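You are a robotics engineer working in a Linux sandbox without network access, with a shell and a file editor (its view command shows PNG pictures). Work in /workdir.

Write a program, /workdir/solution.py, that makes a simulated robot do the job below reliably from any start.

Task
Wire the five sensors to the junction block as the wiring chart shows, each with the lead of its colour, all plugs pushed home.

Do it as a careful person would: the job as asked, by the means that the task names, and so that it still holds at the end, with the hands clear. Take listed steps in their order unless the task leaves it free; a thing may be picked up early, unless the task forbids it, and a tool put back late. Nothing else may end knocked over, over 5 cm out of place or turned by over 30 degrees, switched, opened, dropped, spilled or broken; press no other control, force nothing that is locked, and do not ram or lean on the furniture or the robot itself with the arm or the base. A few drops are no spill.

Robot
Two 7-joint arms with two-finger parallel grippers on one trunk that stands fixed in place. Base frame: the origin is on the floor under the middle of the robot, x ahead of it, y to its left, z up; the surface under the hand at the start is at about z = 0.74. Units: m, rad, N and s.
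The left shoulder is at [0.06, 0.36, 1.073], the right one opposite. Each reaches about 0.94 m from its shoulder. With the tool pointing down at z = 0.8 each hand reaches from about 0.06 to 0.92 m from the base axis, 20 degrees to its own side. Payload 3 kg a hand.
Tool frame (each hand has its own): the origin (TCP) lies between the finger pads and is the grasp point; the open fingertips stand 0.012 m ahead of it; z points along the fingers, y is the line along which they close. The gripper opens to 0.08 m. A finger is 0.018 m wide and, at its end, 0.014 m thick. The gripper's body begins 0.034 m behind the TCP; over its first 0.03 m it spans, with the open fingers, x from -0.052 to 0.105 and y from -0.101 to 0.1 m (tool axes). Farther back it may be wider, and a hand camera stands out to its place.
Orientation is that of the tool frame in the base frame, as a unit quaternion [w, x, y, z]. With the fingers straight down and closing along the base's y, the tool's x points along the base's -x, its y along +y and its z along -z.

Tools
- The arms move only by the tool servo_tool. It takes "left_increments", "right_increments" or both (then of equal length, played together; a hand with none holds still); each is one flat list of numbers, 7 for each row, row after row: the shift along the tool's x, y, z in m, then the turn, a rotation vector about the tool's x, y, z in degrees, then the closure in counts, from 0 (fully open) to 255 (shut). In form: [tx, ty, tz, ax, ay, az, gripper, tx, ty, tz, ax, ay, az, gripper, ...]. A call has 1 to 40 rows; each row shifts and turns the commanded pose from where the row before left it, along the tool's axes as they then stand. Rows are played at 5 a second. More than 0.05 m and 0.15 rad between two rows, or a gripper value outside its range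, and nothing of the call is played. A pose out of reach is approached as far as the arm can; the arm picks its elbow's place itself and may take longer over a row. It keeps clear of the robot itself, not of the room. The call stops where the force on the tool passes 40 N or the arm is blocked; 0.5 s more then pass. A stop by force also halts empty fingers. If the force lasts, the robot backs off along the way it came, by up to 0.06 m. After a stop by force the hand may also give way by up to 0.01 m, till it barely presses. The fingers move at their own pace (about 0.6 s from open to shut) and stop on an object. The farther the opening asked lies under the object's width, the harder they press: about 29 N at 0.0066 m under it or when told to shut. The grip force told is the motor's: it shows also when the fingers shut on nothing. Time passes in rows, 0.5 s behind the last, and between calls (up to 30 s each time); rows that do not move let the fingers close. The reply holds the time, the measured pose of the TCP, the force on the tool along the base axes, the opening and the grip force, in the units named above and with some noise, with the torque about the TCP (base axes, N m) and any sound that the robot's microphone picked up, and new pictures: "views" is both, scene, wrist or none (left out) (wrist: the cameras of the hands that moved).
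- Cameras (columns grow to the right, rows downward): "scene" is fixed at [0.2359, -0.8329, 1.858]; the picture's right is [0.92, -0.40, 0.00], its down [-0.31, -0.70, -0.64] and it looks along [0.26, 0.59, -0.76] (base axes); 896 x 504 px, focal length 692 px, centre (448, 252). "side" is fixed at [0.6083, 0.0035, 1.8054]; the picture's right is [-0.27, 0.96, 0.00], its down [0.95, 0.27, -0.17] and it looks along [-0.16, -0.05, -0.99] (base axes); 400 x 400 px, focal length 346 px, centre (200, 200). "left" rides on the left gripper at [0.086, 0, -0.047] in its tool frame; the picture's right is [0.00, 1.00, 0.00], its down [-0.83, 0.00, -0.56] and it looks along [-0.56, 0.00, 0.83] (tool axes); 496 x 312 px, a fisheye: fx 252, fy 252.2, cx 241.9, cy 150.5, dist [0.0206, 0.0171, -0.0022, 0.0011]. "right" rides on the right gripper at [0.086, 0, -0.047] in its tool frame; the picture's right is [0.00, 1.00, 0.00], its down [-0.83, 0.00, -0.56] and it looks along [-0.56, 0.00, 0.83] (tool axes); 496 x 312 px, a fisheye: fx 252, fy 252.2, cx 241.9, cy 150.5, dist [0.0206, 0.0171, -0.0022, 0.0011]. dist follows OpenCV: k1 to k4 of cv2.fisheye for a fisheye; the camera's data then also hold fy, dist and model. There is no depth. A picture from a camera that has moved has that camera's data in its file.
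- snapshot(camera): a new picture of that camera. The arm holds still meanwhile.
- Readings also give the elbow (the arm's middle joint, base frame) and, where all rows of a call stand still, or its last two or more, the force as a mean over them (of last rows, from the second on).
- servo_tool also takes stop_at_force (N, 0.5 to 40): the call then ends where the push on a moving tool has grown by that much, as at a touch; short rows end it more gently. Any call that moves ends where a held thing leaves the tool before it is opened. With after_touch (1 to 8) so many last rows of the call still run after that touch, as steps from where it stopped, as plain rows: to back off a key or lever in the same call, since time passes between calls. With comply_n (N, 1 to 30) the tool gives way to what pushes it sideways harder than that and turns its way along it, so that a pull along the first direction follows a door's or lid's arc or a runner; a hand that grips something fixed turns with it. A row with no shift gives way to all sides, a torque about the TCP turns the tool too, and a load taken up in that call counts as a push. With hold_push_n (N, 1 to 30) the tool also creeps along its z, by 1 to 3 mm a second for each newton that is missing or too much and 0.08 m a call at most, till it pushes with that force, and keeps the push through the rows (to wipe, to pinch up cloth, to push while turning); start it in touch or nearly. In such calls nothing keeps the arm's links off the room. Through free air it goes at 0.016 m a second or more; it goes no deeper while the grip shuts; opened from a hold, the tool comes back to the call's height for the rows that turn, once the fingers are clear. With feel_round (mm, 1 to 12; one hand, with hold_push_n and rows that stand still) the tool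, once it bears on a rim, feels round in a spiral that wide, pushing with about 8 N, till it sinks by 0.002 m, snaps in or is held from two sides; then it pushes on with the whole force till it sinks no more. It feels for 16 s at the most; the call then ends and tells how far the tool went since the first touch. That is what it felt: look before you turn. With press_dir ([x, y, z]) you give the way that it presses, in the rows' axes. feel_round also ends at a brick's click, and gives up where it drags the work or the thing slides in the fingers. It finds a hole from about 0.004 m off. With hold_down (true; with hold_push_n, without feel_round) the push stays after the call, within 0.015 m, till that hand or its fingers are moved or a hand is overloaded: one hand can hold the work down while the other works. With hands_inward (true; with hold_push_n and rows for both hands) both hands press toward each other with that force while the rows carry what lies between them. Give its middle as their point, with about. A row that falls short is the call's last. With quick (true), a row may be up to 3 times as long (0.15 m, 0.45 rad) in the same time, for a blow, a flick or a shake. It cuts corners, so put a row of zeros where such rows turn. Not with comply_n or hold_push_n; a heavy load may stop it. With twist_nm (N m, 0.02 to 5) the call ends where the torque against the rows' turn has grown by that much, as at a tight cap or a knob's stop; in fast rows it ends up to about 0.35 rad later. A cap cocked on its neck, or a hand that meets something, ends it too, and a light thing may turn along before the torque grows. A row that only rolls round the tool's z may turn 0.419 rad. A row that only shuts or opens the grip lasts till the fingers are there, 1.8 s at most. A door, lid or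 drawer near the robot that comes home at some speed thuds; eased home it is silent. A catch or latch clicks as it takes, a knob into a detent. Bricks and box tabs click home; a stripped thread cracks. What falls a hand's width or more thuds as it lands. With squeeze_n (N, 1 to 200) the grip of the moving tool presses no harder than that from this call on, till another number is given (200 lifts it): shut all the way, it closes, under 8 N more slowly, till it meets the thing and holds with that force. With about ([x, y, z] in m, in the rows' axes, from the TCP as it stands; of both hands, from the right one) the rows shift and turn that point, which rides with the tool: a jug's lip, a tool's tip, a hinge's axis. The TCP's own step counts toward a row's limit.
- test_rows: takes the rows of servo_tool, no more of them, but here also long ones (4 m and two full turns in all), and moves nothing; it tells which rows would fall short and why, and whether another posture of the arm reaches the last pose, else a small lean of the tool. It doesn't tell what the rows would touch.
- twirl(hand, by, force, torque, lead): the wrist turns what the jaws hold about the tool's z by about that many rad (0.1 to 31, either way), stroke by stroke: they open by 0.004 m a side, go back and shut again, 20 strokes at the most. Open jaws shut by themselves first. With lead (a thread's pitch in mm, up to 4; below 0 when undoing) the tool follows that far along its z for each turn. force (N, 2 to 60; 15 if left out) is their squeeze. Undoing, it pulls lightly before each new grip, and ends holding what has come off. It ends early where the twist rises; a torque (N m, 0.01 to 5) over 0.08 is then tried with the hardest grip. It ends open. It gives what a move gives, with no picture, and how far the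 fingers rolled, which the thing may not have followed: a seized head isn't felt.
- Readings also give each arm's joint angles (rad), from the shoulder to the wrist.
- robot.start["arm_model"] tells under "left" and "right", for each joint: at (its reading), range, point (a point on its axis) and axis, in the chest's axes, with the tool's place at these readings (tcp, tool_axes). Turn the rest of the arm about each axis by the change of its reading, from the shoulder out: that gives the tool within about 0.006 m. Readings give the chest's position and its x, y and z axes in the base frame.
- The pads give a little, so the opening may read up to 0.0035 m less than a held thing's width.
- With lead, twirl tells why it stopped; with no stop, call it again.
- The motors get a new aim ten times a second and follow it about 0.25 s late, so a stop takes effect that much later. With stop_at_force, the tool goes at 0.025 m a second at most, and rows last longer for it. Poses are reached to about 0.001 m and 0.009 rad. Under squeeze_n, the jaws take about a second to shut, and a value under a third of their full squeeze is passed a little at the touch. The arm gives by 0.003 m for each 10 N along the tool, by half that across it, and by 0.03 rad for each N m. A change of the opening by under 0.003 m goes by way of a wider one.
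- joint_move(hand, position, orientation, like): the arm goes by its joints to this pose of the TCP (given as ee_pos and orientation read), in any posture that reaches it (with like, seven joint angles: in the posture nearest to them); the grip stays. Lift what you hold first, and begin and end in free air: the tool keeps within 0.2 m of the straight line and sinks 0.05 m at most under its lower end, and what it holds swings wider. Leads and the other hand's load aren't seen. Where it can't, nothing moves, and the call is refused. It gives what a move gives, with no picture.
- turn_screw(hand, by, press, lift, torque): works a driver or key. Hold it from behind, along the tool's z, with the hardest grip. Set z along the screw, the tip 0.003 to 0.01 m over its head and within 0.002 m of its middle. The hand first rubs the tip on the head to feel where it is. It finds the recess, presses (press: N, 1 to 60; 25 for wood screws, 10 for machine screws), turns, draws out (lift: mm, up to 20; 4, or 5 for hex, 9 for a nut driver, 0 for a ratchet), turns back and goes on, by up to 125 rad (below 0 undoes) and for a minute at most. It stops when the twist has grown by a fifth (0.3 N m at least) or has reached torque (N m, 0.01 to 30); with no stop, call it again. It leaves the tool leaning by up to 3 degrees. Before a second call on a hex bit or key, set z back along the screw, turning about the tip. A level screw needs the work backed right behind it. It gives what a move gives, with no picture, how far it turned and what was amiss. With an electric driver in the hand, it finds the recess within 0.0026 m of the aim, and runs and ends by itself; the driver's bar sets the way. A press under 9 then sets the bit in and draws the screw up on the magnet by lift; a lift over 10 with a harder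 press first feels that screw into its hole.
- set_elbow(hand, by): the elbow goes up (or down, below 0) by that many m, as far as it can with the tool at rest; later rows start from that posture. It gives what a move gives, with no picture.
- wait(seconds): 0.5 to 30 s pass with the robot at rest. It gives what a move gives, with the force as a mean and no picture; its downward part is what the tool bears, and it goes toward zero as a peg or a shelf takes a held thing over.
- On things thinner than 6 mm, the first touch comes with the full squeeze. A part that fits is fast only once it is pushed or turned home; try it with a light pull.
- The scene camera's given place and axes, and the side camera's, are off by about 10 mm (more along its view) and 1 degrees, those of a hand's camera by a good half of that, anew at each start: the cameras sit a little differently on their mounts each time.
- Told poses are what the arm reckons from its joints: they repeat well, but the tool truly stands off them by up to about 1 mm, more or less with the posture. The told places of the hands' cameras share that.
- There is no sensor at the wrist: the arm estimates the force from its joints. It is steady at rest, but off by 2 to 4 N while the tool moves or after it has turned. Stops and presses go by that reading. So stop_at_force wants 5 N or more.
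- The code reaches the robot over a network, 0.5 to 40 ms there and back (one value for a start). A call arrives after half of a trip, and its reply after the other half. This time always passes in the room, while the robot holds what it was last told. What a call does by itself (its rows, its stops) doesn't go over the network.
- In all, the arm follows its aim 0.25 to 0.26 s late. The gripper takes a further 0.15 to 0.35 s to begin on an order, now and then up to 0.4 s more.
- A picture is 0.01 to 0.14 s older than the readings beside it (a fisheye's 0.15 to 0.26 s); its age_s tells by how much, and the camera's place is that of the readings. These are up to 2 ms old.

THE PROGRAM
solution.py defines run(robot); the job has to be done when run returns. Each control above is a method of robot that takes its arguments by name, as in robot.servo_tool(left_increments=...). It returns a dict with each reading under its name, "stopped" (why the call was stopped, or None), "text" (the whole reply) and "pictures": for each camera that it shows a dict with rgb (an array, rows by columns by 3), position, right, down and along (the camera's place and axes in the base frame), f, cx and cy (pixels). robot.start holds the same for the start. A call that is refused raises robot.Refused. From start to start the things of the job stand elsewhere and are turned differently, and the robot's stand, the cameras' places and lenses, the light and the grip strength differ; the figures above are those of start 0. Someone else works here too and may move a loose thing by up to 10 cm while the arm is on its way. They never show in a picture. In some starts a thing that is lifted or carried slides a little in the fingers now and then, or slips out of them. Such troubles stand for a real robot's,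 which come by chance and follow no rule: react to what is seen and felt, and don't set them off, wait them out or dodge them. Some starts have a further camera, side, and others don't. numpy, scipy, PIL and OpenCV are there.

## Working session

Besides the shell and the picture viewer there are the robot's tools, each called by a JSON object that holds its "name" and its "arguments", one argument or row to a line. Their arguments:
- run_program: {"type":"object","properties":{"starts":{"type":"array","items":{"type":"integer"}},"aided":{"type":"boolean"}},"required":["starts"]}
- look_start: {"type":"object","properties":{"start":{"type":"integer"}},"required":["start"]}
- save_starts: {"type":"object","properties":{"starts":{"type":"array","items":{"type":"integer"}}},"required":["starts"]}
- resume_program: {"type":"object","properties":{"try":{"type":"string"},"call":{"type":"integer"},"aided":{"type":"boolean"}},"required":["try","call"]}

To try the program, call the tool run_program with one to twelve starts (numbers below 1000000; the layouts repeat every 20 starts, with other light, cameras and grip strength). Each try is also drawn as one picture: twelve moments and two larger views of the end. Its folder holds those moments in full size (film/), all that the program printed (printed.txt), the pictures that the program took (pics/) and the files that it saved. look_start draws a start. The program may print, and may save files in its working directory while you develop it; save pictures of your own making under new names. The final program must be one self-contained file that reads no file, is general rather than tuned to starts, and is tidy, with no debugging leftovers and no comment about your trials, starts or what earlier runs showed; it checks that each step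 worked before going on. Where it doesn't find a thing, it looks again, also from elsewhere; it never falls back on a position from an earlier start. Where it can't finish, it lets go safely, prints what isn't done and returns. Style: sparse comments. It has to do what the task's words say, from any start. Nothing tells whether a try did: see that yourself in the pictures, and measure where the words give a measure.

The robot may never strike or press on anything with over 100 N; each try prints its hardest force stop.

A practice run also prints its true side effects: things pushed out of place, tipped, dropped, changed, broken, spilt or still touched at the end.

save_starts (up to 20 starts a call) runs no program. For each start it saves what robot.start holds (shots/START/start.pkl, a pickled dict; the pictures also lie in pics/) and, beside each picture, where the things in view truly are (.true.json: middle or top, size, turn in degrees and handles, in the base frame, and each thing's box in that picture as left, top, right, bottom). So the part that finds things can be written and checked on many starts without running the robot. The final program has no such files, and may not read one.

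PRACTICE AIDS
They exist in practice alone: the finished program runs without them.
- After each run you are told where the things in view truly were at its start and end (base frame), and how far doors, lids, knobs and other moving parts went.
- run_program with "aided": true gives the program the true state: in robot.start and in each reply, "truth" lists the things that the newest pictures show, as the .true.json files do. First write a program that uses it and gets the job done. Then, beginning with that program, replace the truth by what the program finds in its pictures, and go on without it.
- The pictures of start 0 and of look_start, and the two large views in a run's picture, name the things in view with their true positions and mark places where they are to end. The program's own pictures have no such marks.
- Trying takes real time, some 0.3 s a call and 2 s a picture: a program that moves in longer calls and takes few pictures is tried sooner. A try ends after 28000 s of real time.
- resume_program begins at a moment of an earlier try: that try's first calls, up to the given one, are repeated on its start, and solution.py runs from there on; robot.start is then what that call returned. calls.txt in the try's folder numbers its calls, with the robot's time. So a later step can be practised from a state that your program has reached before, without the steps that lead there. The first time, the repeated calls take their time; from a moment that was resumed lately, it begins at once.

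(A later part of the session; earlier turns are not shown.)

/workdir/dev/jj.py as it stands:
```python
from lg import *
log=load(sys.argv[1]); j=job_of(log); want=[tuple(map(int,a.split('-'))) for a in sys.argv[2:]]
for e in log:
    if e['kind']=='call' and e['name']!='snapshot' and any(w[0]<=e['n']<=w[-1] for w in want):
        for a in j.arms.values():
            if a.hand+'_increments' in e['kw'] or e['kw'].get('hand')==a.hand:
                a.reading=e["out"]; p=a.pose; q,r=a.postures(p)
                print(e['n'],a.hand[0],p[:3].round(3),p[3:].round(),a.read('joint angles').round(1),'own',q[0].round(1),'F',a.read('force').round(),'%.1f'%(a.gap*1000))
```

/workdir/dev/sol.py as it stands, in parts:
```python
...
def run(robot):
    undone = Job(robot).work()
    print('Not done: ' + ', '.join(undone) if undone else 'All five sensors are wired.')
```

{"name": "run_program", "arguments": {
  "starts": [200,201,202,203,204,205,206,207,208,209]
}}

```text
start 200: the program ran to its end; ended at 1230 s after 656 calls; force stops 0; side effects: sw orange lead a on the floor; picture: runs/032_start200/film.png
truly, at the start (base frame, m): yellow lead middle [0.555, -0.387, 0.743]; yellow plug middle [0.563, -0.273, 0.747], turned 161.0 degrees; yellow plug middle [0.609, -0.286, 0.747], turned -14.0 degrees; orange lead middle [0.451, 0.145, 0.743]; orange plug middle [0.38, 0.063, 0.747], turned 156.0 degrees; orange plug middle [0.422, 0.03, 0.747], turned 151.0 degrees; green lead middle [0.785, 0.236, 0.743]; green plug middle [0.719, 0.143, 0.747], turned 153.0 degrees; green plug middle [0.763, 0.124, 0.747], turned 143.0 degrees; purple lead middle [0.385, -0.298, 0.743]; purple plug middle [0.424, -0.19, 0.747], turned 145.0 degrees;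 purple plug middle [0.465, -0.216, 0.747], turned -30.0 degrees; black lead middle [0.449, 0.243, 0.745]; black plug middle [0.386, 0.146, 0.747], turned 159.0 degrees; black plug middle [0.441, 0.127, 0.747], turned 172.0 degrees; wiring chart middle [0.848, -0.131, 0.873], turned -88.0 degrees
truly, at the end (base frame, m): yellow lead middle [0.571, 0.054, 0.896]; yellow plug middle [0.662, 0.07, 0.813], turned -151.0 degrees; yellow plug middle [0.482, 0.022, 0.787], turned -27.0 degrees; orange lead middle [0.254, 0.235, 0.015]; orange plug middle [0.292, 0.106, 0.007], turned -178.0 degrees; orange plug middle [0.155, 0.164, 0.057], turned -128.0 degrees; green lead middle [0.587, -0.085, 0.894]; green plug middle [0.483, -0.074, 0.787], turned -91.0 degrees; green plug middle [0.662, -0.05, 0.813], turned -104.0 degrees; purple lead middle [0.625, -0.029, 0.873]; purple plug middle [0.662, -0.11, 0.813], turned 75.0 degrees; purple plug middle [0.532, -0.026, 0.787], turned 13.0 degrees; black lead middle [0.598, -0.144, 0.904]; black plug middle [0.662, -0.17, 0.813], turned -18.0 degrees; black plug middle [0.532, -0.122, 0.787], turned -179.0 degrees
655 t=1224 seated 8 tries [0, 12, 0, 0, 0]

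start 201: the program ran to its end; ended at 934 s after 416 calls; force stops 1, the hardest at 40 N; side effects: none; picture: runs/032_start201/film.png
truly, at the start (base frame, m): yellow lead middle [0.635, -0.322, 0.744]; yellow plug middle [0.666, -0.212, 0.747], turned -27.0 degrees; yellow plug middle [0.709, -0.235, 0.747], turned -30.0 degrees; orange lead middle [0.552, 0.188, 0.743]; orange plug middle [0.489, 0.094, 0.747], turned -14.0 degrees; orange plug middle [0.534, 0.075, 0.747], turned -20.0 degrees; green lead middle [0.772, 0.322, 0.743]; green plug middle [0.724, 0.218, 0.747], turned 164.0 degrees; green plug middle [0.771, 0.207, 0.747], turned 154.0 degrees; purple lead middle [0.627, -0.348, 0.746]; purple plug middle [0.54, -0.27, 0.748], turned 3.0 degrees; purple plug middle [0.583, -0.245, 0.747], turned 25.0 degrees; black lead middle [0.511, 0.279, 0.744]; black plug middle [0.488, 0.164, 0.747], turned -179.0 degrees; black plug middle [0.557, 0.172, 0.747], turned -124.0 degrees
truly, at the end (base frame, m): yellow lead middle [0.689, 0.01, 0.887]; yellow plug middle [0.582, 0.022, 0.787], turned -22.0 degrees; yellow plug middle [0.762, 0.07, 0.813], turned -19.0 degrees; orange lead middle [0.695, -0.014, 0.899]; orange plug middle [0.762, 0.01, 0.813], turned 121.0 degrees; orange plug middle [0.632, 0.022, 0.787], turned 117.0 degrees; green lead middle [0.679, -0.096, 0.888]; green plug middle [0.582, -0.074, 0.787], turned -79.0 degrees; green plug middle [0.762, -0.05, 0.813], turned -37.0 degrees; purple lead middle [0.715, -0.02, 0.875]; purple plug middle [0.632, -0.026, 0.787], turned -79.0 degrees; purple plug middle [0.762, -0.11, 0.814], turned 73.0 degrees; black lead middle [0.692, 0.233, 0.752]; black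 plug middle [0.686, 0.392, 0.753], turned 91.0 degrees; black plug middle [0.562, 0.148, 0.751], turned -133.0 degrees
414 t=927 seated 8 tries [0, 0, 0, 0, 12]

start 202: the program ran to its end; ended at 938 s after 436 calls; force stops 0; side effects: none; picture: runs/032_start202/film.png
truly, at the start (base frame, m): yellow lead middle [0.71, -0.368, 0.743]; yellow plug middle [0.661, -0.265, 0.747], turned -169.0 degrees; yellow plug middle [0.707, -0.254, 0.747], turned 15.0 degrees; orange lead middle [0.577, 0.202, 0.745]; orange plug middle [0.501, 0.118, 0.747], turned -43.0 degrees; orange plug middle [0.545, 0.091, 0.747], turned -21.0 degrees; green lead middle [0.752, 0.265, 0.743]; green plug middle [0.704, 0.161, 0.747], turned 164.0 degrees; green plug middle [0.751, 0.15, 0.747], turned 154.0 degrees; purple lead middle [0.623, -0.473, 0.743]; purple plug middle [0.59, -0.364, 0.747], turned -178.0 degrees; purple plug middle [0.638, -0.359, 0.747], turned 7.0 degrees; black lead middle [0.56, 0.207, 0.745]; black plug middle [0.598, 0.099, 0.748], turned -62.0 degrees; black plug middle [0.649, 0.131, 0.748], turned -100.0 degrees
truly, at the end (base frame, m): yellow lead middle [0.688, -0.051, 0.874]; yellow plug middle [0.582, -0.028, 0.787], turned -25.0 degrees; yellow plug middle [0.762, 0.02, 0.813], turned -102.0 degrees; orange lead middle [0.678, -0.036, 0.902]; orange plug middle [0.632, -0.028, 0.787], turned -106.0 degrees; orange plug middle [0.761, -0.039, 0.814], turned 116.0 degrees; green lead middle [0.689, -0.147, 0.875]; green plug middle [0.582, -0.124, 0.787], turned -92.0 degrees; green plug middle [0.762, -0.1, 0.813], turned -35.0 degrees; purple lead middle [0.734, -0.063, 0.854]; purple plug middle [0.762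, -0.16, 0.813], turned 66.0 degrees; purple plug middle [0.633, -0.075, 0.787], turned -7.0 degrees; black lead middle [0.696, -0.182, 0.859]; black plug middle [0.762, -0.221, 0.814], turned -117.0 degrees; black plug middle [0.632, -0.172, 0.787], turned 120.0 degrees
435 t=932 seated 10 tries [0, 0, 0, 0, 0]

start 203: the program ran to its end; ended at 975 s after 445 calls; force stops 0; side effects: none; picture: runs/032_start203/film.png
truly, at the start (base frame, m): yellow lead middle [0.779, -0.275, 0.743]; yellow plug middle [0.708, -0.185, 0.747], turned -156.0 degrees; yellow plug middle [0.751, -0.164, 0.747], turned 29.0 degrees; orange lead middle [0.515, 0.422, 0.743]; orange plug middle [0.547, 0.312, 0.747], turned -155.0 degrees; orange plug middle [0.585, 0.334, 0.747], turned 27.0 degrees; green lead middle [0.689, 0.353, 0.744]; green plug middle [0.716, 0.244, 0.747], turned 24.0 degrees; green plug middle [0.755, 0.259, 0.747], turned 24.0 degrees; purple lead middle [0.58, -0.244, 0.743]; purple plug middle [0.559, -0.132, 0.747], turned 176.0 degrees; purple plug middle [0.607, -0.133, 0.747], turned 1.0 degrees; black lead middle [0.628, 0.335, 0.744]; black plug middle [0.579, 0.231, 0.747], turned -15.0 degrees; black plug middle [0.626, 0.221, 0.747], turned -15.0 degrees
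truly, at the end (base frame, m): yellow lead middle [0.686, 0.1, 0.875]; yellow plug middle [0.582, 0.122, 0.787], turned -21.0 degrees; yellow plug middle [0.762, 0.17, 0.813], turned -87.0 degrees; orange lead middle [0.71, 0.057, 0.857]; orange plug middle [0.762, 0.11, 0.813], turned 122.0 degrees; orange plug middle [0.632, 0.122, 0.787], turned -167.0 degrees; green lead middle [0.669, 0.084, 0.839]; green plug middle [0.582, 0.026, 0.787], turned -143.0 degrees; green plug middle [0.763, 0.049, 0.814], turned 42.0 degrees; purple lead middle [0.721, 0.081, 0.827]; purple plug middle [0.762, -0.01, 0.813], turned -167.0 degrees; purple plug middle [0.632, 0.074, 0.787], turned 109.0 degrees; black lead middle [0.718, 0.012, 0.85]; black plug middle [0.632, -0.022, 0.787], turned -158.0 degrees; black plug middle [0.762, -0.07, 0.813], turned -82.0 degrees
443 t=969 seated 10 tries [0, 0, 0, 1, 0]

start 204: the program ran to its end; ended at 987 s after 462 calls; force stops 0; side effects: none; picture: runs/032_start204/film.png
truly, at the start (base frame, m): yellow lead middle [0.509, -0.47, 0.743]; yellow plug middle [0.545, -0.362, 0.747], turned 147.0 degrees; yellow plug middle [0.587, -0.386, 0.747], turned -28.0 degrees; orange lead middle [0.345, 0.2, 0.742]; orange plug middle [0.378, 0.091, 0.747], turned -151.0 degrees; orange plug middle [0.419, 0.114, 0.747], turned -151.0 degrees; green lead middle [0.694, 0.237, 0.743]; green plug middle [0.641, 0.136, 0.747], turned 160.0 degrees; green plug middle [0.687, 0.122, 0.747], turned 150.0 degrees; purple lead middle [0.612, -0.356, 0.747]; purple plug middle [0.561, -0.256, 0.747], turned -165.0 degrees; purple plug middle [0.607, -0.242, 0.747], turned -165.0 degrees; black lead middle [0.542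, 0.173, 0.743]; black plug middle [0.531, 0.059, 0.747], turned -177.0 degrees; black plug middle [0.579, 0.065, 0.747], turned 173.0 degrees; wiring chart middle [0.861, -0.193, 0.873], turned -99.0 degrees
truly, at the end (base frame, m): yellow lead middle [0.585, -0.054, 0.87]; yellow plug middle [0.482, -0.028, 0.787], turned -31.0 degrees; yellow plug middle [0.662, 0.02, 0.813], turned -114.0 degrees; orange lead middle [0.601, -0.086, 0.876]; orange plug middle [0.662, -0.04, 0.813], turned 51.0 degrees; orange plug middle [0.532, -0.028, 0.787], turned 180.0 degrees; green lead middle [0.581, -0.141, 0.89]; green plug middle [0.482, -0.124, 0.787], turned -81.0 degrees; green plug middle [0.662, -0.1, 0.813], turned -102.0 degrees; purple lead middle [0.626, -0.082, 0.844]; purple plug middle [0.532, -0.076, 0.787], turned -131.0 degrees; purple plug middle [0.662, -0.16, 0.813], turned -109.0 degrees; black lead middle [0.613, -0.143, 0.871]; black plug middle [0.532, -0.172, 0.787], turned 179.0 degrees; black plug middle [0.662, -0.22, 0.813], turned -82.0 degrees; yellow finger middle [0.549, 1.01, 0.757], turned 175.0 degrees
461 t=981 seated 10 tries [0, 0, 0, 0, 0]

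start 205: the program ran to its end; ended at 984 s after 451 calls; force stops 0; side effects: none; picture: runs/032_start205/film.png
truly, at the start (base frame, m): yellow lead middle [0.722, -0.421, 0.743]; yellow plug middle [0.718, -0.306, 0.747], turned 167.0 degrees; yellow plug middle [0.765, -0.315, 0.747], turned -8.0 degrees; orange lead middle [0.542, 0.163, 0.743]; orange plug middle [0.564, 0.051, 0.747], turned -161.0 degrees; orange plug middle [0.608, 0.07, 0.747], turned 26.0 degrees; green lead middle [0.731, 0.218, 0.743]; green plug middle [0.763, 0.108, 0.747], turned 29.0 degrees; green plug middle [0.805, 0.131, 0.747], turned -159.0 degrees; purple lead middle [0.642, -0.456, 0.743]; purple plug middle [0.589, -0.355, 0.747], turned -167.0 degrees; purple plug middle [0.635, -0.342, 0.747], turned 17.0 degrees; black lead middle [0.724, 0.152, 0.746]; black plug middle [0.691, 0.046, 0.747], turned -12.0 degrees; black plug middle [0.738, 0.036, 0.747], turned -11.0 degrees
truly, at the end (base frame, m): yellow lead middle [0.733, -0.033, 0.89]; yellow plug middle [0.632, -0.028, 0.787], turned -15.0 degrees; yellow plug middle [0.812, 0.02, 0.813], turned -99.0 degrees; orange lead middle [0.753, -0.057, 0.9]; orange plug middle [0.812, -0.04, 0.813], turned 109.0 degrees; orange plug middle [0.682, -0.028, 0.787], turned 154.0 degrees; green lead middle [0.732, -0.165, 0.868]; green plug middle [0.812, -0.1, 0.813], turned 125.0 degrees; green plug middle [0.632, -0.124, 0.787], turned 111.0 degrees; purple lead middle [0.769, -0.074, 0.88]; purple plug middle [0.682, -0.076, 0.787], turned -86.0 degrees; purple plug middle [0.812, -0.159, 0.813], turned 63.0 degrees; black lead middle [0.782, -0.151, 0.836]; black plug middle [0.682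, -0.172, 0.787], turned -170.0 degrees; black plug middle [0.812, -0.22, 0.814], turned -96.0 degrees
450 t=978 seated 10 tries [0, 0, 0, 0, 0]

start 206: the program ran to its end; ended at 905 s after 416 calls; force stops 0; side effects: none; picture: runs/032_start206/film.png
truly, at the start (base frame, m): yellow lead middle [0.502, -0.362, 0.745]; yellow plug middle [0.538, -0.255, 0.747], turned -67.0 degrees; yellow plug middle [0.581, -0.277, 0.747], turned -76.0 degrees; orange lead middle [0.353, 0.262, 0.743]; orange plug middle [0.366, 0.149, 0.747], turned -161.0 degrees; orange plug middle [0.412, 0.164, 0.747], turned -164.0 degrees; green lead middle [0.765, 0.311, 0.743]; green plug middle [0.687, 0.227, 0.747], turned 145.0 degrees; green plug middle [0.728, 0.202, 0.747], turned 135.0 degrees; purple lead middle [0.543, -0.273, 0.743]; purple plug middle [0.547, -0.158, 0.747], turned 10.0 degrees; purple plug middle [0.594, -0.17, 0.747], turned -10.0 degrees; black lead middle [0.521, 0.292, 0.743]; black plug middle [0.5, 0.18, 0.747], turned 178.0 degrees; black plug middle [0.548, 0.181, 0.747], turned 168.0 degrees; wiring chart middle [0.87, -0.113, 0.873], turned -102.0 degrees
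truly, at the end (base frame, m): yellow lead middle [0.584, 0.075, 0.895]; yellow plug middle [0.482, 0.072, 0.787], turned -27.0 degrees; yellow plug middle [0.662, 0.12, 0.813], turned -17.0 degrees; orange lead middle [0.596, 0.037, 0.898]; orange plug middle [0.662, 0.06, 0.813], turned 93.0 degrees; orange plug middle [0.532, 0.072, 0.787], turned 155.0 degrees; green lead middle [0.583, -0.033, 0.895]; green plug middle [0.483, -0.024, 0.787], turned -76.0 degrees; green plug middle [0.662, 0.0, 0.813], turned -86.0 degrees; purple lead middle [0.611, 0.024, 0.884]; purple plug middle [0.532, 0.024, 0.787], turned -123.0 degrees; purple plug middle [0.662, -0.06, 0.813], turned 72.0 degrees; black lead middle [0.615, -0.045, 0.876]; black plug middle [0.532, -0.072, 0.787], turned -167.0 degrees; black plug middle [0.662, -0.12, 0.813], turned -81.0 degrees
415 t=900 seated 10 tries [0, 0, 0, 0, 0]

start 207: the program ran to its end; ended at 1133 s after 524 calls; force stops 0; side effects: none; picture: runs/032_start207/film.png
truly, at the start (base frame, m): yellow lead middle [0.657, -0.306, 0.743]; yellow plug middle [0.579, -0.223, 0.747], turned -151.0 degrees; yellow plug middle [0.62, -0.198, 0.747], turned 33.0 degrees; orange lead middle [0.47, 0.292, 0.743]; orange plug middle [0.426, 0.188, 0.747], turned 165.0 degrees; orange plug middle [0.473, 0.179, 0.747], turned -8.0 degrees; green lead middle [0.597, 0.396, 0.745]; green plug middle [0.589, 0.284, 0.747], turned -134.0 degrees; green plug middle [0.638, 0.287, 0.748], turned -38.0 degrees; purple lead middle [0.495, -0.299, 0.743]; purple plug middle [0.453, -0.192, 0.747], turned -173.0 degrees; purple plug middle [0.5, -0.185, 0.747], turned 12.0 degrees; black lead middle [0.599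, 0.3, 0.743]; black plug middle [0.523, 0.214, 0.747], turned 149.0 degrees; black plug middle [0.565, 0.191, 0.747], turned 146.0 degrees; wiring chart middle [0.848, 0.131, 0.873], turned -75.0 degrees
truly, at the end (base frame, m): yellow lead middle [0.588, 0.048, 0.871]; yellow plug middle [0.482, 0.072, 0.787], turned -13.0 degrees; yellow plug middle [0.662, 0.12, 0.813], turned -94.0 degrees; orange lead middle [0.625, 0.04, 0.881]; orange plug middle [0.662, 0.06, 0.813], turned -123.0 degrees; orange plug middle [0.532, 0.072, 0.787], turned -115.0 degrees; green lead middle [0.582, -0.044, 0.881]; green plug middle [0.662, 0.0, 0.813], turned 80.0 degrees; green plug middle [0.482, -0.024, 0.787], turned 116.0 degrees; purple lead middle [0.633, 0.04, 0.845]; purple plug middle [0.662, -0.059, 0.814], turned 63.0 degrees; purple plug middle [0.532, 0.024, 0.787], turned -8.0 degrees; black lead middle [0.616, -0.034, 0.834]; black plug middle [0.532, -0.072, 0.787], turned -163.0 degrees; black plug middle [0.662, -0.121, 0.813], turned -76.0 degrees
523 t=1127 seated 10 tries [0, 0, 0, 0, 0]

start 208: the program ran to its end; ended at 1048 s after 482 calls; force stops 0; side effects: none; picture: runs/032_start208/film.png
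truly, at the start (base frame, m): yellow lead middle [0.587, -0.306, 0.745]; yellow plug middle [0.612, -0.195, 0.747], turned 156.0 degrees; yellow plug middle [0.656, -0.213, 0.747], turned 155.0 degrees; orange lead middle [0.433, 0.283, 0.743]; orange plug middle [0.464, 0.174, 0.747], turned -156.0 degrees; orange plug middle [0.506, 0.196, 0.747], turned 31.0 degrees; green lead middle [0.714, 0.327, 0.745]; green plug middle [0.677, 0.219, 0.747], turned -10.0 degrees; green plug middle [0.725, 0.214, 0.747], turned -7.0 degrees; purple lead middle [0.514, -0.359, 0.744]; purple plug middle [0.422, -0.295, 0.747], turned 45.0 degrees; purple plug middle [0.436, -0.279, 0.747], turned 55.0 degrees; black lead middle [0.668, 0.239, 0.743]; black plug middle [0.61, 0.141, 0.747], turned 157.0 degrees; black plug middle [0.655, 0.126, 0.747], turned -14.0 degrees; wiring chart middle [0.888, 0.051, 0.873], turned -83.0 degrees
truly, at the end (base frame, m): yellow lead middle [0.645, -0.007, 0.861]; yellow plug middle [0.532, 0.022, 0.787], turned -29.0 degrees; yellow plug middle [0.712, 0.07, 0.813], turned -29.0 degrees; orange lead middle [0.657, 0.063, 0.82]; orange plug middle [0.582, 0.022, 0.787], turned 157.0 degrees; orange plug middle [0.712, 0.01, 0.813], turned 50.0 degrees; green lead middle [0.626, -0.101, 0.884]; green plug middle [0.532, -0.074, 0.787], turned -80.0 degrees; green plug middle [0.712, -0.05, 0.813], turned -51.0 degrees; purple lead middle [0.683, -0.039, 0.849]; purple plug middle [0.582, -0.026, 0.787], turned -102.0 degrees; purple plug middle [0.712, -0.11, 0.813], turned -144.0 degrees; black lead middle [0.675, -0.094, 0.828]; black plug middle [0.582, -0.121, 0.787], turned 116.0 degrees; black plug middle [0.712, -0.17,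 0.813], turned -85.0 degrees
480 t=1042 seated 10 tries [0, 0, 0, 0, 0]

start 209: the program ran to its end; ended at 979 s after 452 calls; force stops 0; side effects: none; picture: runs/032_start209/film.png
truly, at the start (base frame, m): yellow lead middle [0.541, -0.249, 0.743]; yellow plug middle [0.562, -0.137, 0.747], turned 155.0 degrees; yellow plug middle [0.606, -0.156, 0.747], turned -21.0 degrees; orange lead middle [0.444, 0.345, 0.743]; orange plug middle [0.394, 0.243, 0.747], turned 162.0 degrees; orange plug middle [0.44, 0.232, 0.747], turned -11.0 degrees; green lead middle [0.625, 0.365, 0.743]; green plug middle [0.596, 0.255, 0.747], turned 174.0 degrees; green plug middle [0.644, 0.253, 0.747], turned 164.0 degrees; purple lead middle [0.375, -0.205, 0.743]; purple plug middle [0.362, -0.091, 0.747], turned 172.0 degrees; purple plug middle [0.41, -0.096, 0.747], turned -4.0 degrees; black lead middle [0.546, 0.315, 0.743]; black plug middle [0.499, 0.211, 0.747], turned 164.0 degrees; black plug middle [0.546, 0.201, 0.747], turned 154.0 degrees; wiring chart middle [0.83, 0.116, 0.873], turned -101.0 degrees
truly, at the end (base frame, m): yellow lead middle [0.584, 0.111, 0.889]; yellow plug middle [0.482, 0.122, 0.787], turned -41.0 degrees; yellow plug middle [0.662, 0.17, 0.813], turned -3.0 degrees; orange lead middle [0.588, 0.085, 0.896]; orange plug middle [0.532, 0.122, 0.787], turned -119.0 degrees; orange plug middle [0.662, 0.11, 0.813], turned 118.0 degrees; green lead middle [0.57, 0.025, 0.895]; green plug middle [0.483, 0.026, 0.787], turned -108.0 degrees; green plug middle [0.662, 0.05, 0.813], turned 117.0 degrees; purple lead middle [0.624, 0.058, 0.836]; purple plug middle [0.662, -0.01, 0.814], turned -65.0 degrees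; purple plug middle [0.532, 0.074, 0.787], turned 45.0 degrees; black lead middle [0.619, 0.016, 0.835]; black plug middle [0.532, -0.022, 0.787], turned -163.0 degrees; black plug middle [0.662, -0.069, 0.814], turned -76.0 degrees
451 t=974 seated 10 tries [0, 0, 0, 0, 0]
```

```bash
cd /workdir/dev; python3 q.py '032_*' | sed 's/stopped in row [0-9]* (\(.\)[a-z]* hand): the force on the tool changed[^|]*tool got/STOP\1/g; s/stopped in row [0-9]* (\(.\)[a-z]* hand): the held thing left the tool/LEFT\1/g; s/All five sensors are wired.//; s/ (0\.[5-9][0-9])//g'
```

```text
032_start200  survey 0.10 0.59 0.95 0.98 at 0.51 -0.05 || 49 p L ready 2.9 dang 0.44 s33 7@239 d held 0.34 a-8 u8 t40 R+ L+ || 119 b L ready 5.1 ddR+ held 0.54 a-12 u8 t47 L+ || 187 g L CABLE 0.04 6.7 ddd swap dL+ held 0.35 a-10 u9 t43 R+ || 278 o L ready 3.0 thud thud | LEFTl SLIP @286 || 311 o [F F]  OUT @311 || 337 o [F F]  OUT @337 || 363 o [F F]  OUT @363 || 389 o [F F]  OUT @389 || 415 o [F F]  OUT @415 || 442 o [F F]  OUT @442 || 468 o [F F]  OUT @468 || 494 o [F F]  OUT @494 || 520 o [F F]  OUT @520 || 547 o [F F]  OUT @547 || 574 o [F F]  OUT @574 || 581 y R ready 0.0 ddL+ held 0.38 a-7 u10 t40 R+ || 655 audit  END 8 655 t=1224 Not done: lead B2 to X1
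032_start201  survey 0.08 0.54 0.88 0.97 at 0.61 -0.05 || 48 p R ready 3.0 d held 0.39 a-8 u7 t44 R+ held 0.40 a-8 u9 t43 L+ || 104 b (0.56 [-120 213 7] -2) L CABLE 0.04 8.1 dd swap d left SHORT joint 1 at its end short by 0.007 m and 0.035 rad) EARLY @147 left SHORT joint 1 at its end short by 0.006 m and 0.035 rad) EARLY @148 left SHORT joint 1 at its end short by 0.005 m and 0.035 rad) EARLY @149 left SHORT joint 1 at its end short by 0.007 m and 0.035 rad) EARLY @150 left SHORT joint 1 at its end short by 0.007 m and 0.035 rad) EARLY @151 left SHORT joint 1 at its end short by 0.005 m and 0.035 rad) EARLY @152 || 176 g (0.56 [144 262 8] -3) L CABLE 0.10 10.0 d swap dang 0.36 s25 16@153 d held 0.39 a-9 u10 t41 L+ held 0.36 a-8 u8 t43 R+ || 257 o L CABLE 0.04 6.6 FORCEl40 d swap dL+ R+ || 327 y R CABLE 0.06 7.5 dd swap d held 0.37 a-9 u9 t45 L+ R+ || 414 audit o0+ 0.96 1.3 g0+ 0.84 1.0 p1+ 1.20 1.7 END 8 414 t=927 Not done: lead B5 to X4
032_start202  survey 0.09 0.58 0.93 0.98 at 0.61 -0.10 || 48 p R ready 0.0 ddR+ L+ || 116 b R ready 2.0 ddR+ L+ || 185 g (0.58 [97 261 8] -3) L CABLE 0.08 8.3 dd swap F7 dang 0.36 s38 18@162 dL+ R+ || 278 o L ready 0.0 elbow dL+ TOUCHl caught [-0.0202 0.0369 0.0582] [-1.3 -2.2 -0.2] 2 R+ || 336 y R ready 0.0 dang 0.41 s40 5@158 dL+ held 0.40 a-8 u9 t44 R+ || 410 audit p1+ 1.17 1.3 b0+ 0.86 -2.0 RL again [-1.1 0.1 0.6] [-2.2 -2.3 3] 0.0165 again [-1.1 1.5 -18.8] [-4.5 0.7 10] 0.0168 TOUCHr caught [0.0009 -0.0019 -0.0009] [-2.3 2.3 4.7] 2 || 435 audit  END 10 435 t=932 
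032_start203  the sensors or the chart are not in sight survey 0.10 0.60 0.93 0.98 at 0.61 0.05 || 53 p R ready 3.0 dd LEFTr SLIP @84 dang 0.38 s41 38@168 dang 0.65 s0 36@154 L+ R+ || 146 b L ready 1.8 dd held 0.56 a-8 u9 t38 R+ elbow L+ || 215 g (0.64 [110 125 10] -14) L PLUG 7.1 d swap dd elbow L+ elbow R+ || 299 o L ready 0.0 ddL+ again [0 -0.2 -1.2] [-5.9 1.7 20.5] R+ || 369 y R ready 0.0 ddL+ elbow held 0.49 a-7 u10 t35 ins R [170 -55] 10.9 + || 443 audit g1+ 0.66 -2.3 END 10 443 t=969 
032_start204  survey 0.11 0.54 0.95 0.95 at 0.51 -0.10 || 49 p R CABLE 0.05 6.8 dd swap dR+ L+ || 130 b L ready 1.6 ddR+ L+ || 198 g L CABLE 0.05 6.9 dd swap ddL+ R+ || 290 o L PLUG 4.7 elbow re -1 1 1 0.64 dd swap ddL+ elbow R+ || 386 y R ready 0.0 ddL+ R+ || 461 audit  END 10 461 t=981 
032_start205  survey 0.08 0.49 0.94 0.86 at 0.66 -0.10 || 48 p R ready 0.0 ddR+ L+ || 116 b (0.49) L ready 0.4 dd catch r [295 -48 -8] 2.6 held 0.58 a-7 u11 t36 R+ elbow L+ || 185 g L CABLE 0.08 8.5 dd swap ddL+ elbow R+ || 280 o R ready 2.0 ddL+ elbow R+ || 351 y R ready 0.0 dang 0.40 s45 6@156 d held 0.53 a-8 u10 t38 L+ R+ || 425 audit g1+ 0.84 1.5 p1+ 1.16 1.7 R ins L [115 -30] 188.5 again [-0.6 -0.2 -0] [1.3 -2 0.5] 0.0132 again [-0.1 -0.3 -0.1] [-7.5 -1 22.6] 0.0119 || 450 audit  END 10 450 t=978 
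032_start206  survey 0.10 0.53 0.92 0.95 at 0.51 0.00 || 49 p R ready 0.0 d catch l [160 -48 -5] 1.4 held 0.40 a-7 u8 t44 R+ L+ || 105 b L ready 1.5 ddR+ L+ || 174 g L CABLE 0.10 9.7 d swap dang 0.35 s35 22@95 dL+ R+ || 256 o R ready 2.8 elbow ddL+ elbow R+ || 328 y R CABLE 0.04 6.2 dd swap dL+ R+ || 415 audit  END 10 415 t=900 
032_start207  survey 0.11 0.60 0.95 0.98 at 0.51 -0.00 || 49 p R ready 3.2 dd held 0.52 a-10 u9 t38 R+ L+ || 117 b L ready 0.0 ddR+ L+ || 185 g L CABLE 0.05 6.8 dd swap dL+ R+ || 267 o L ready 0.0 ddL+ TOUCHl caught [-0.0121 0.0314 0.0319] [3.3 -2 1.7] 2 pop R+ || 342 audit o1+ -0.47 3.5 p1+ 1.21 2.3 RL again [0 0.3 0.6] [-0.3 1.8 2.4] 0.013 again [0.3 0.2 -0.3] [-5.4 1.6 21.4] 0.0123 || 366 audit  RL pop dL+ TOUCHl caught [-0.0124 0.0309 0.0353] [-2.2 -4.1 -0.8] 2 R+ || 424 y R ready 0.0 dang 0.41 s43 8@144 dL+ R+ || 499 audit p1+ 1.12 1.0 RL again [-0.5 0.2 -0] [-0.8 -1.4 -1.4] 0.0131 again [0.3 0.1 -1.2] [-8.4 -3.4 22.3] 0.0123 || 523 audit  END 10 523 t=1127 
032_start208  survey 0.08 0.60 0.96 0.98 at 0.56 -0.05 || 48 p R CABLE 0.05 7.9 dd swap dR+ L+ || 129 b (0.52 [99 179 7] -2) L PLUG 5.3 re 1 0 0 0.72 dd swap dR+ L+ || 210 g L CABLE 0.04 6.4 elbow dd swap dL+ again [0.2 0.4 -4.4] [-2.2 0.8 21.4] TOUCHl caught [-0.0008 -0.0004 -0.0093] [0.4 0 0.1] 1 R+ || 297 o R ready 2.0 ddL+ elbow R+ || 367 y (0.48 [68 -208 8] -5) R CABLE 0.10 9.7 re 2 -1 0 1.52 REFUSED joint_move it found no way there; nothing moved dd swap d held 0.40 a-9 u7 t46 L+ R+ || 455 audit p0+ 1.07 1.0 b0+ 0.88 1.5 RL again [0 -0.2 0.1] [-0.6 1.7 -0.4] 0.0132 again [0.8 -0.4 -0.8] [-5.7 0.4 23.1] 0.0125 || 480 audit g0+ 0.89 1.0 b0+ 0.86 1.0 END 10 480 t=1042 
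032_start209  survey 0.08 0.59 0.95 0.98 at 0.51 0.05 || 49 p L ready 2.0 elbow d ins L [115 -48] 4.4 + R+ || 108 b L ready 0.0 ddR+ L+ || 177 g L ready 3.8 dd ins L [115 -46] 3.6 + R+ || 245 o L ready 0.0 ddL+ R+ || 313 y R CABLE 0.05 6.7 dang 0.37 s25 5@127 d swap d elbow L+ R+ || 402 audit p1+ 1.21 1.5 RL again [0 0.5 2] [0.1 1.1 4.7] 0.0143 again [1.2 0.5 1.8] [-2.5 -2.1 22.2] 0.0126 || 426 audit g1+ 0.15 -1.0 p1+ 1.18 2.0 RL again [-0.6 -0.1 1.4] [-0.7 -0.1 1.3] 0.0164 again [-0.5 0.7 -15.6] [-3.3 -0.1 16.4] 0.0175 TOUCHr caught [0.0007 -0.0011 0.0019] [-0.6 -1.3 3.9] 2 || 451 audit g0+ 0.85 1.0 g1+ 0.47 -2.0 p1+ 1.23 1.7 END 10 451 t=974 
```

```bash
cd /workdir/dev && python3 o.py 032_start200 270 287 1 | cut -c1-700; python3 jj.py 032_start200 284-287 | cut -c1-170; python3 jj.py 032_start201 104-160 | grep ' l ' | cut -c1-140 | awk '{k=$3 $4 $5; if(k!=p) print; p=k}'
```

```text
032_start200  ; order [B2 B1] 1.0 ; order [B2 B1] 1.0
278 == orange (0.64 [-84 80 6] 0) (0.63 [-131 108 6] 0) ; L ready 3.0 a-7 g30 [256 15 44] ; closed 12.8 39.2 ; thud thud | stopped in row 22 (left hand): the held thing left the tool ; SLIP ; @286 SETBACK orange hands ([42 -631 308] (25.7)) ([-128 113 391] (26.0))
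284 l [0.378 0.064 0.796] [256.  44.   0.] [-0.   0.4  0.6  2.5  1.5  0.5  0.4] own [0.3 0.3 0.3 2.5 1.6 0.6 0.4] F [-0.  0. -3.] 12.8
285 l [0.377 0.064 1.132] [256.  44.   0.] [-0.  -0.6  0.5  2.5  1.1  1.3  1.3] own [ 0.5 -0.5  0.   2.5  0.9  1.1  1.4] F [-0. -0. -2.] 0.0
286 l [0.378 0.063 1.131] [256.  44.   0.] [-0.  -0.6  0.5  2.5  1.1  1.3  1.3] own [ 0.5 -0.5  0.   2.5  0.9  1.1  1.4] F [ 0. -0. -2.] 26.0
287 l [0.434 0.104 0.897] [280.  30. -17.] [-0.1  0.1  0.6  2.5  1.   0.7  1.5] own [0.4 0.1 0.1 2.5 1.  0.7 1.5] F [ 0. -1. -2.] 80.0
105 l [0.486 0.203 0.794] [273. -25.   0.] [ 1.4  0.6 -0.8  2.4  0.1  0.6  2.1] own [ 1.6  0.8 -1.   2.4  0.6  0.7  1.7] F [2. 1. 1.] 17.8
107 l [0.486 0.204 0.772] [273. -25.  -0.] [ 1.4  0.7 -0.8  2.4  0.3  0.6  2. ] own [ 1.6  0.9 -1.   2.3  0.6  0.7  1.7] F [1. 1. 3.] 17.8
108 l [0.487 0.203 0.756] [273. -25.  -0.] [ 1.5  0.8 -0.9  2.3  0.5  0.6  1.8] own [ 1.5  0.9 -0.9  2.3  0.6  0.6  1.7] F [-2.  1.  5.] 17.
110 l [0.485 0.203 0.793] [273. -25.  -0.] [ 1.6  0.7 -1.   2.4  0.4  0.7  1.8] own [ 1.6  0.8 -1.   2.4  0.6  0.7  1.7] F [ 0. -1. -2.] 3.2
111 l [0.608 0.163 1.339] [125. -15.  -0.] [ 2.4 -0.  -2.1  1.4  0.2  1.5 -0.7] own [ 0.3  0.   0.   1.4  0.2  1.5 -0.7] F [-2. -2. -4.] 3.2
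134 l [ 0.638 -0.134  1.105] [115. -46.   0.] [ 2.9 -0.7 -2.   1.7 -0.6  0.4 -0.2] own [ 0.6  0.4  0.2  1.7  0.7  0.4 -1. ] F [-2. -3. -5.] 
137 l [ 0.609 -0.07   1.105] [115. -46.  -0.] [ 2.6 -0.7 -1.8  2.  -0.6  0.3 -0.2] own [ 0.5  0.2  0.1  2.   0.9  0.4 -1.2] F [-1. -2. -5.] 
138 l [ 0.554 -0.072  1.196] [140. -20.  -0.] [ 2.7 -0.3 -1.8  1.7 -0.4  1.   0.3] own [ 0.7  0.1 -0.   1.8 -0.   0.9  0. ] F [-1. -1. -4.] 
141 l [ 0.655 -0.031  1.194] [ 85. -20.   0.] [ 2.9 -0.8 -1.8  1.2 -0.5  1.4 -0.8] own [ 0.5  0.4  0.   1.2  0.3  1.4 -1.2] F [-1. -2. -4.] 
144 l [ 0.653 -0.104  1.036] [ 90. -48.  10.] [ 2.8 -1.1 -1.8  1.6 -0.4  0.7 -0.8] own [ 0.4  0.6  0.2  1.5  0.9  0.9 -1.5] F [-0. -2. -6.] 
145 l [ 0.652 -0.134  1.035] [ 90. -48.   9.] [ 2.8 -1.2 -1.8  1.5 -0.4  0.7 -0.8] own [ 0.4  0.6  0.2  1.5  0.9  0.9 -1.5] F [-0. -2. -6.] 
147 l [ 0.696 -0.061  1.089] [176.  12.  45.] [ 2.9 -1.3 -1.6  1.1 -0.5  1.3  0.6] own [0.3 0.7 0.1 1.1 0.7 1.3 0.1] F [ 1. -3. -4.] 12.7
149 l [ 0.697 -0.06   1.086] [177.  13.  45.] [ 2.8 -1.3 -1.6  1.2 -0.5  1.3  0.6] own [0.3 0.7 0.1 1.1 0.7 1.3 0.1] F [ 0. -3. -4.] 13.0
150 l [ 0.695 -0.061  1.088] [176.  13.  45.] [ 2.9 -1.3 -1.6  1.1 -0.5  1.3  0.6] own [0.3 0.7 0.1 1.1 0.7 1.3 0.1] F [-1. -3. -5.] 13.0
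151 l [ 0.697 -0.06   1.088] [176.  13.  45.] [ 2.9 -1.3 -1.7  1.1 -0.5  1.3  0.6] own [0.3 0.7 0.1 1.1 0.7 1.4 0.1] F [-1. -4. -4.] 13.0
152 l [ 0.696 -0.061  1.087] [176.  13.  45.] [ 2.9 -1.3 -1.7  1.1 -0.5  1.3  0.6] own [0.3 0.7 0.1 1.1 0.7 1.3 0.1] F [ 0. -2. -3.] 12.7
153 l [ 0.697 -0.059  1.088] [176.  13.  45.] [ 2.9 -1.3 -1.6  1.1 -0.6  1.3  0.6] own [0.3 0.7 0.1 1.1 0.7 1.4 0.1] F [ 0. -3. -5.] 12.7
154 l [ 0.698 -0.061  1.087] [177.  14.  45.] [ 2.9 -1.3 -1.6  1.1 -0.6  1.3  0.6] own [0.3 0.7 0.1 1.1 0.7 1.4 0.1] F [ 1. -3. -4.] 12.7
155 l [ 0.697 -0.062  1.087] [176.  13.  45.] [ 2.9 -1.3 -1.6  1.1 -0.6  1.3  0.6] own [0.3 0.7 0.1 1.1 0.7 1.3 0.1] F [ 1. -2. -5.] 12.7
156 l [ 0.696 -0.061  1.087] [176.  13.  45.] [ 2.9 -1.3 -1.6  1.1 -0.6  1.3  0.6] own [0.3 0.7 0.1 1.1 0.7 1.4 0.1] F [-1. -3. -3.] 12.7
157 l [ 0.697 -0.06   1.088] [176.  13.  45.] [ 2.9 -1.3 -1.6  1.1 -0.6  1.3  0.6] own [0.3 0.7 0.1 1.1 0.7 1.3 0.1] F [ 0. -2. -4.] 12.7
158 l [ 0.696 -0.062  1.087] [177.  14.  45.] [ 2.9 -1.3 -1.6  1.1 -0.6  1.3  0.6] own [0.3 0.7 0.1 1.1 0.7 1.3 0.1] F [ 0. -3. -5.] 12.7
159 l [0.61  0.163 1.338] [125. -15.   0.] [ 2.3 -0.8 -1.2  1.4 -0.8  1.7 -0.1] own [ 0.3  0.   0.   1.4  0.2  1.5 -0.7] F [-1. -1. -5.] 12.
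```

```bash
cd /workdir/dev && ls && wc -l parts/* && cat build.py ed.py
```

```text
au.py
base.py
build.py
cam.py
dbg.py
dg.py
e.py
ed.py
exp1.py
exp2.py
exp3.py
exp4.py
fm.py
hook.py
jj.py
lay.py
lg.py
mkres.py
mont.py
o.py
o.sh
parts
parts_v1
parts_v2
parts_v3
pj.py
q.py
res.py
show.py
sol.py
t.py
t2.py
t3.py
t4.py
t5.py
t6.py
t7.py
zz.py
  247 parts/p1.py
  224 parts/p2.py
  264 parts/p3.py
  174 parts/p4.py
   85 parts/p5.py
  188 parts/p6.py
  618 parts/p7.py
 1800 total
import sys,glob
src=''.join(open(f).read() for f in sorted(glob.glob('/workdir/dev/parts/p*.py')))
open('/workdir/dev/sol.py','w').write(src)
if len(sys.argv)==1: src=''.join(l for l in src.splitlines(True) if not l.strip().startswith('debug('))
for a in sys.argv[1:]: src+=open('/workdir/dev/'+a).read()
open('/workdir/solution.py','w').write(src)
compile(src,'s','exec')
def sub(f,a,b):
    f=f if '.' in f else '/workdir/dev/parts/%s.py'%f
    s=open(f).read(); assert s.count(a)==1,(f,a,s.count(a)); open(f,'w').write(s.replace(a,b))
def cut(f,a,z,b):
    f=f if '.' in f else '/workdir/dev/parts/%s.py'%f
    s=open(f).read(); assert s.count(a)==1,(f,a,s.count(a)); i=s.index(a); k=s.index(z,i+1) if z else len(s); open(f,'w').write(s[:i]+b+s[k:])
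```

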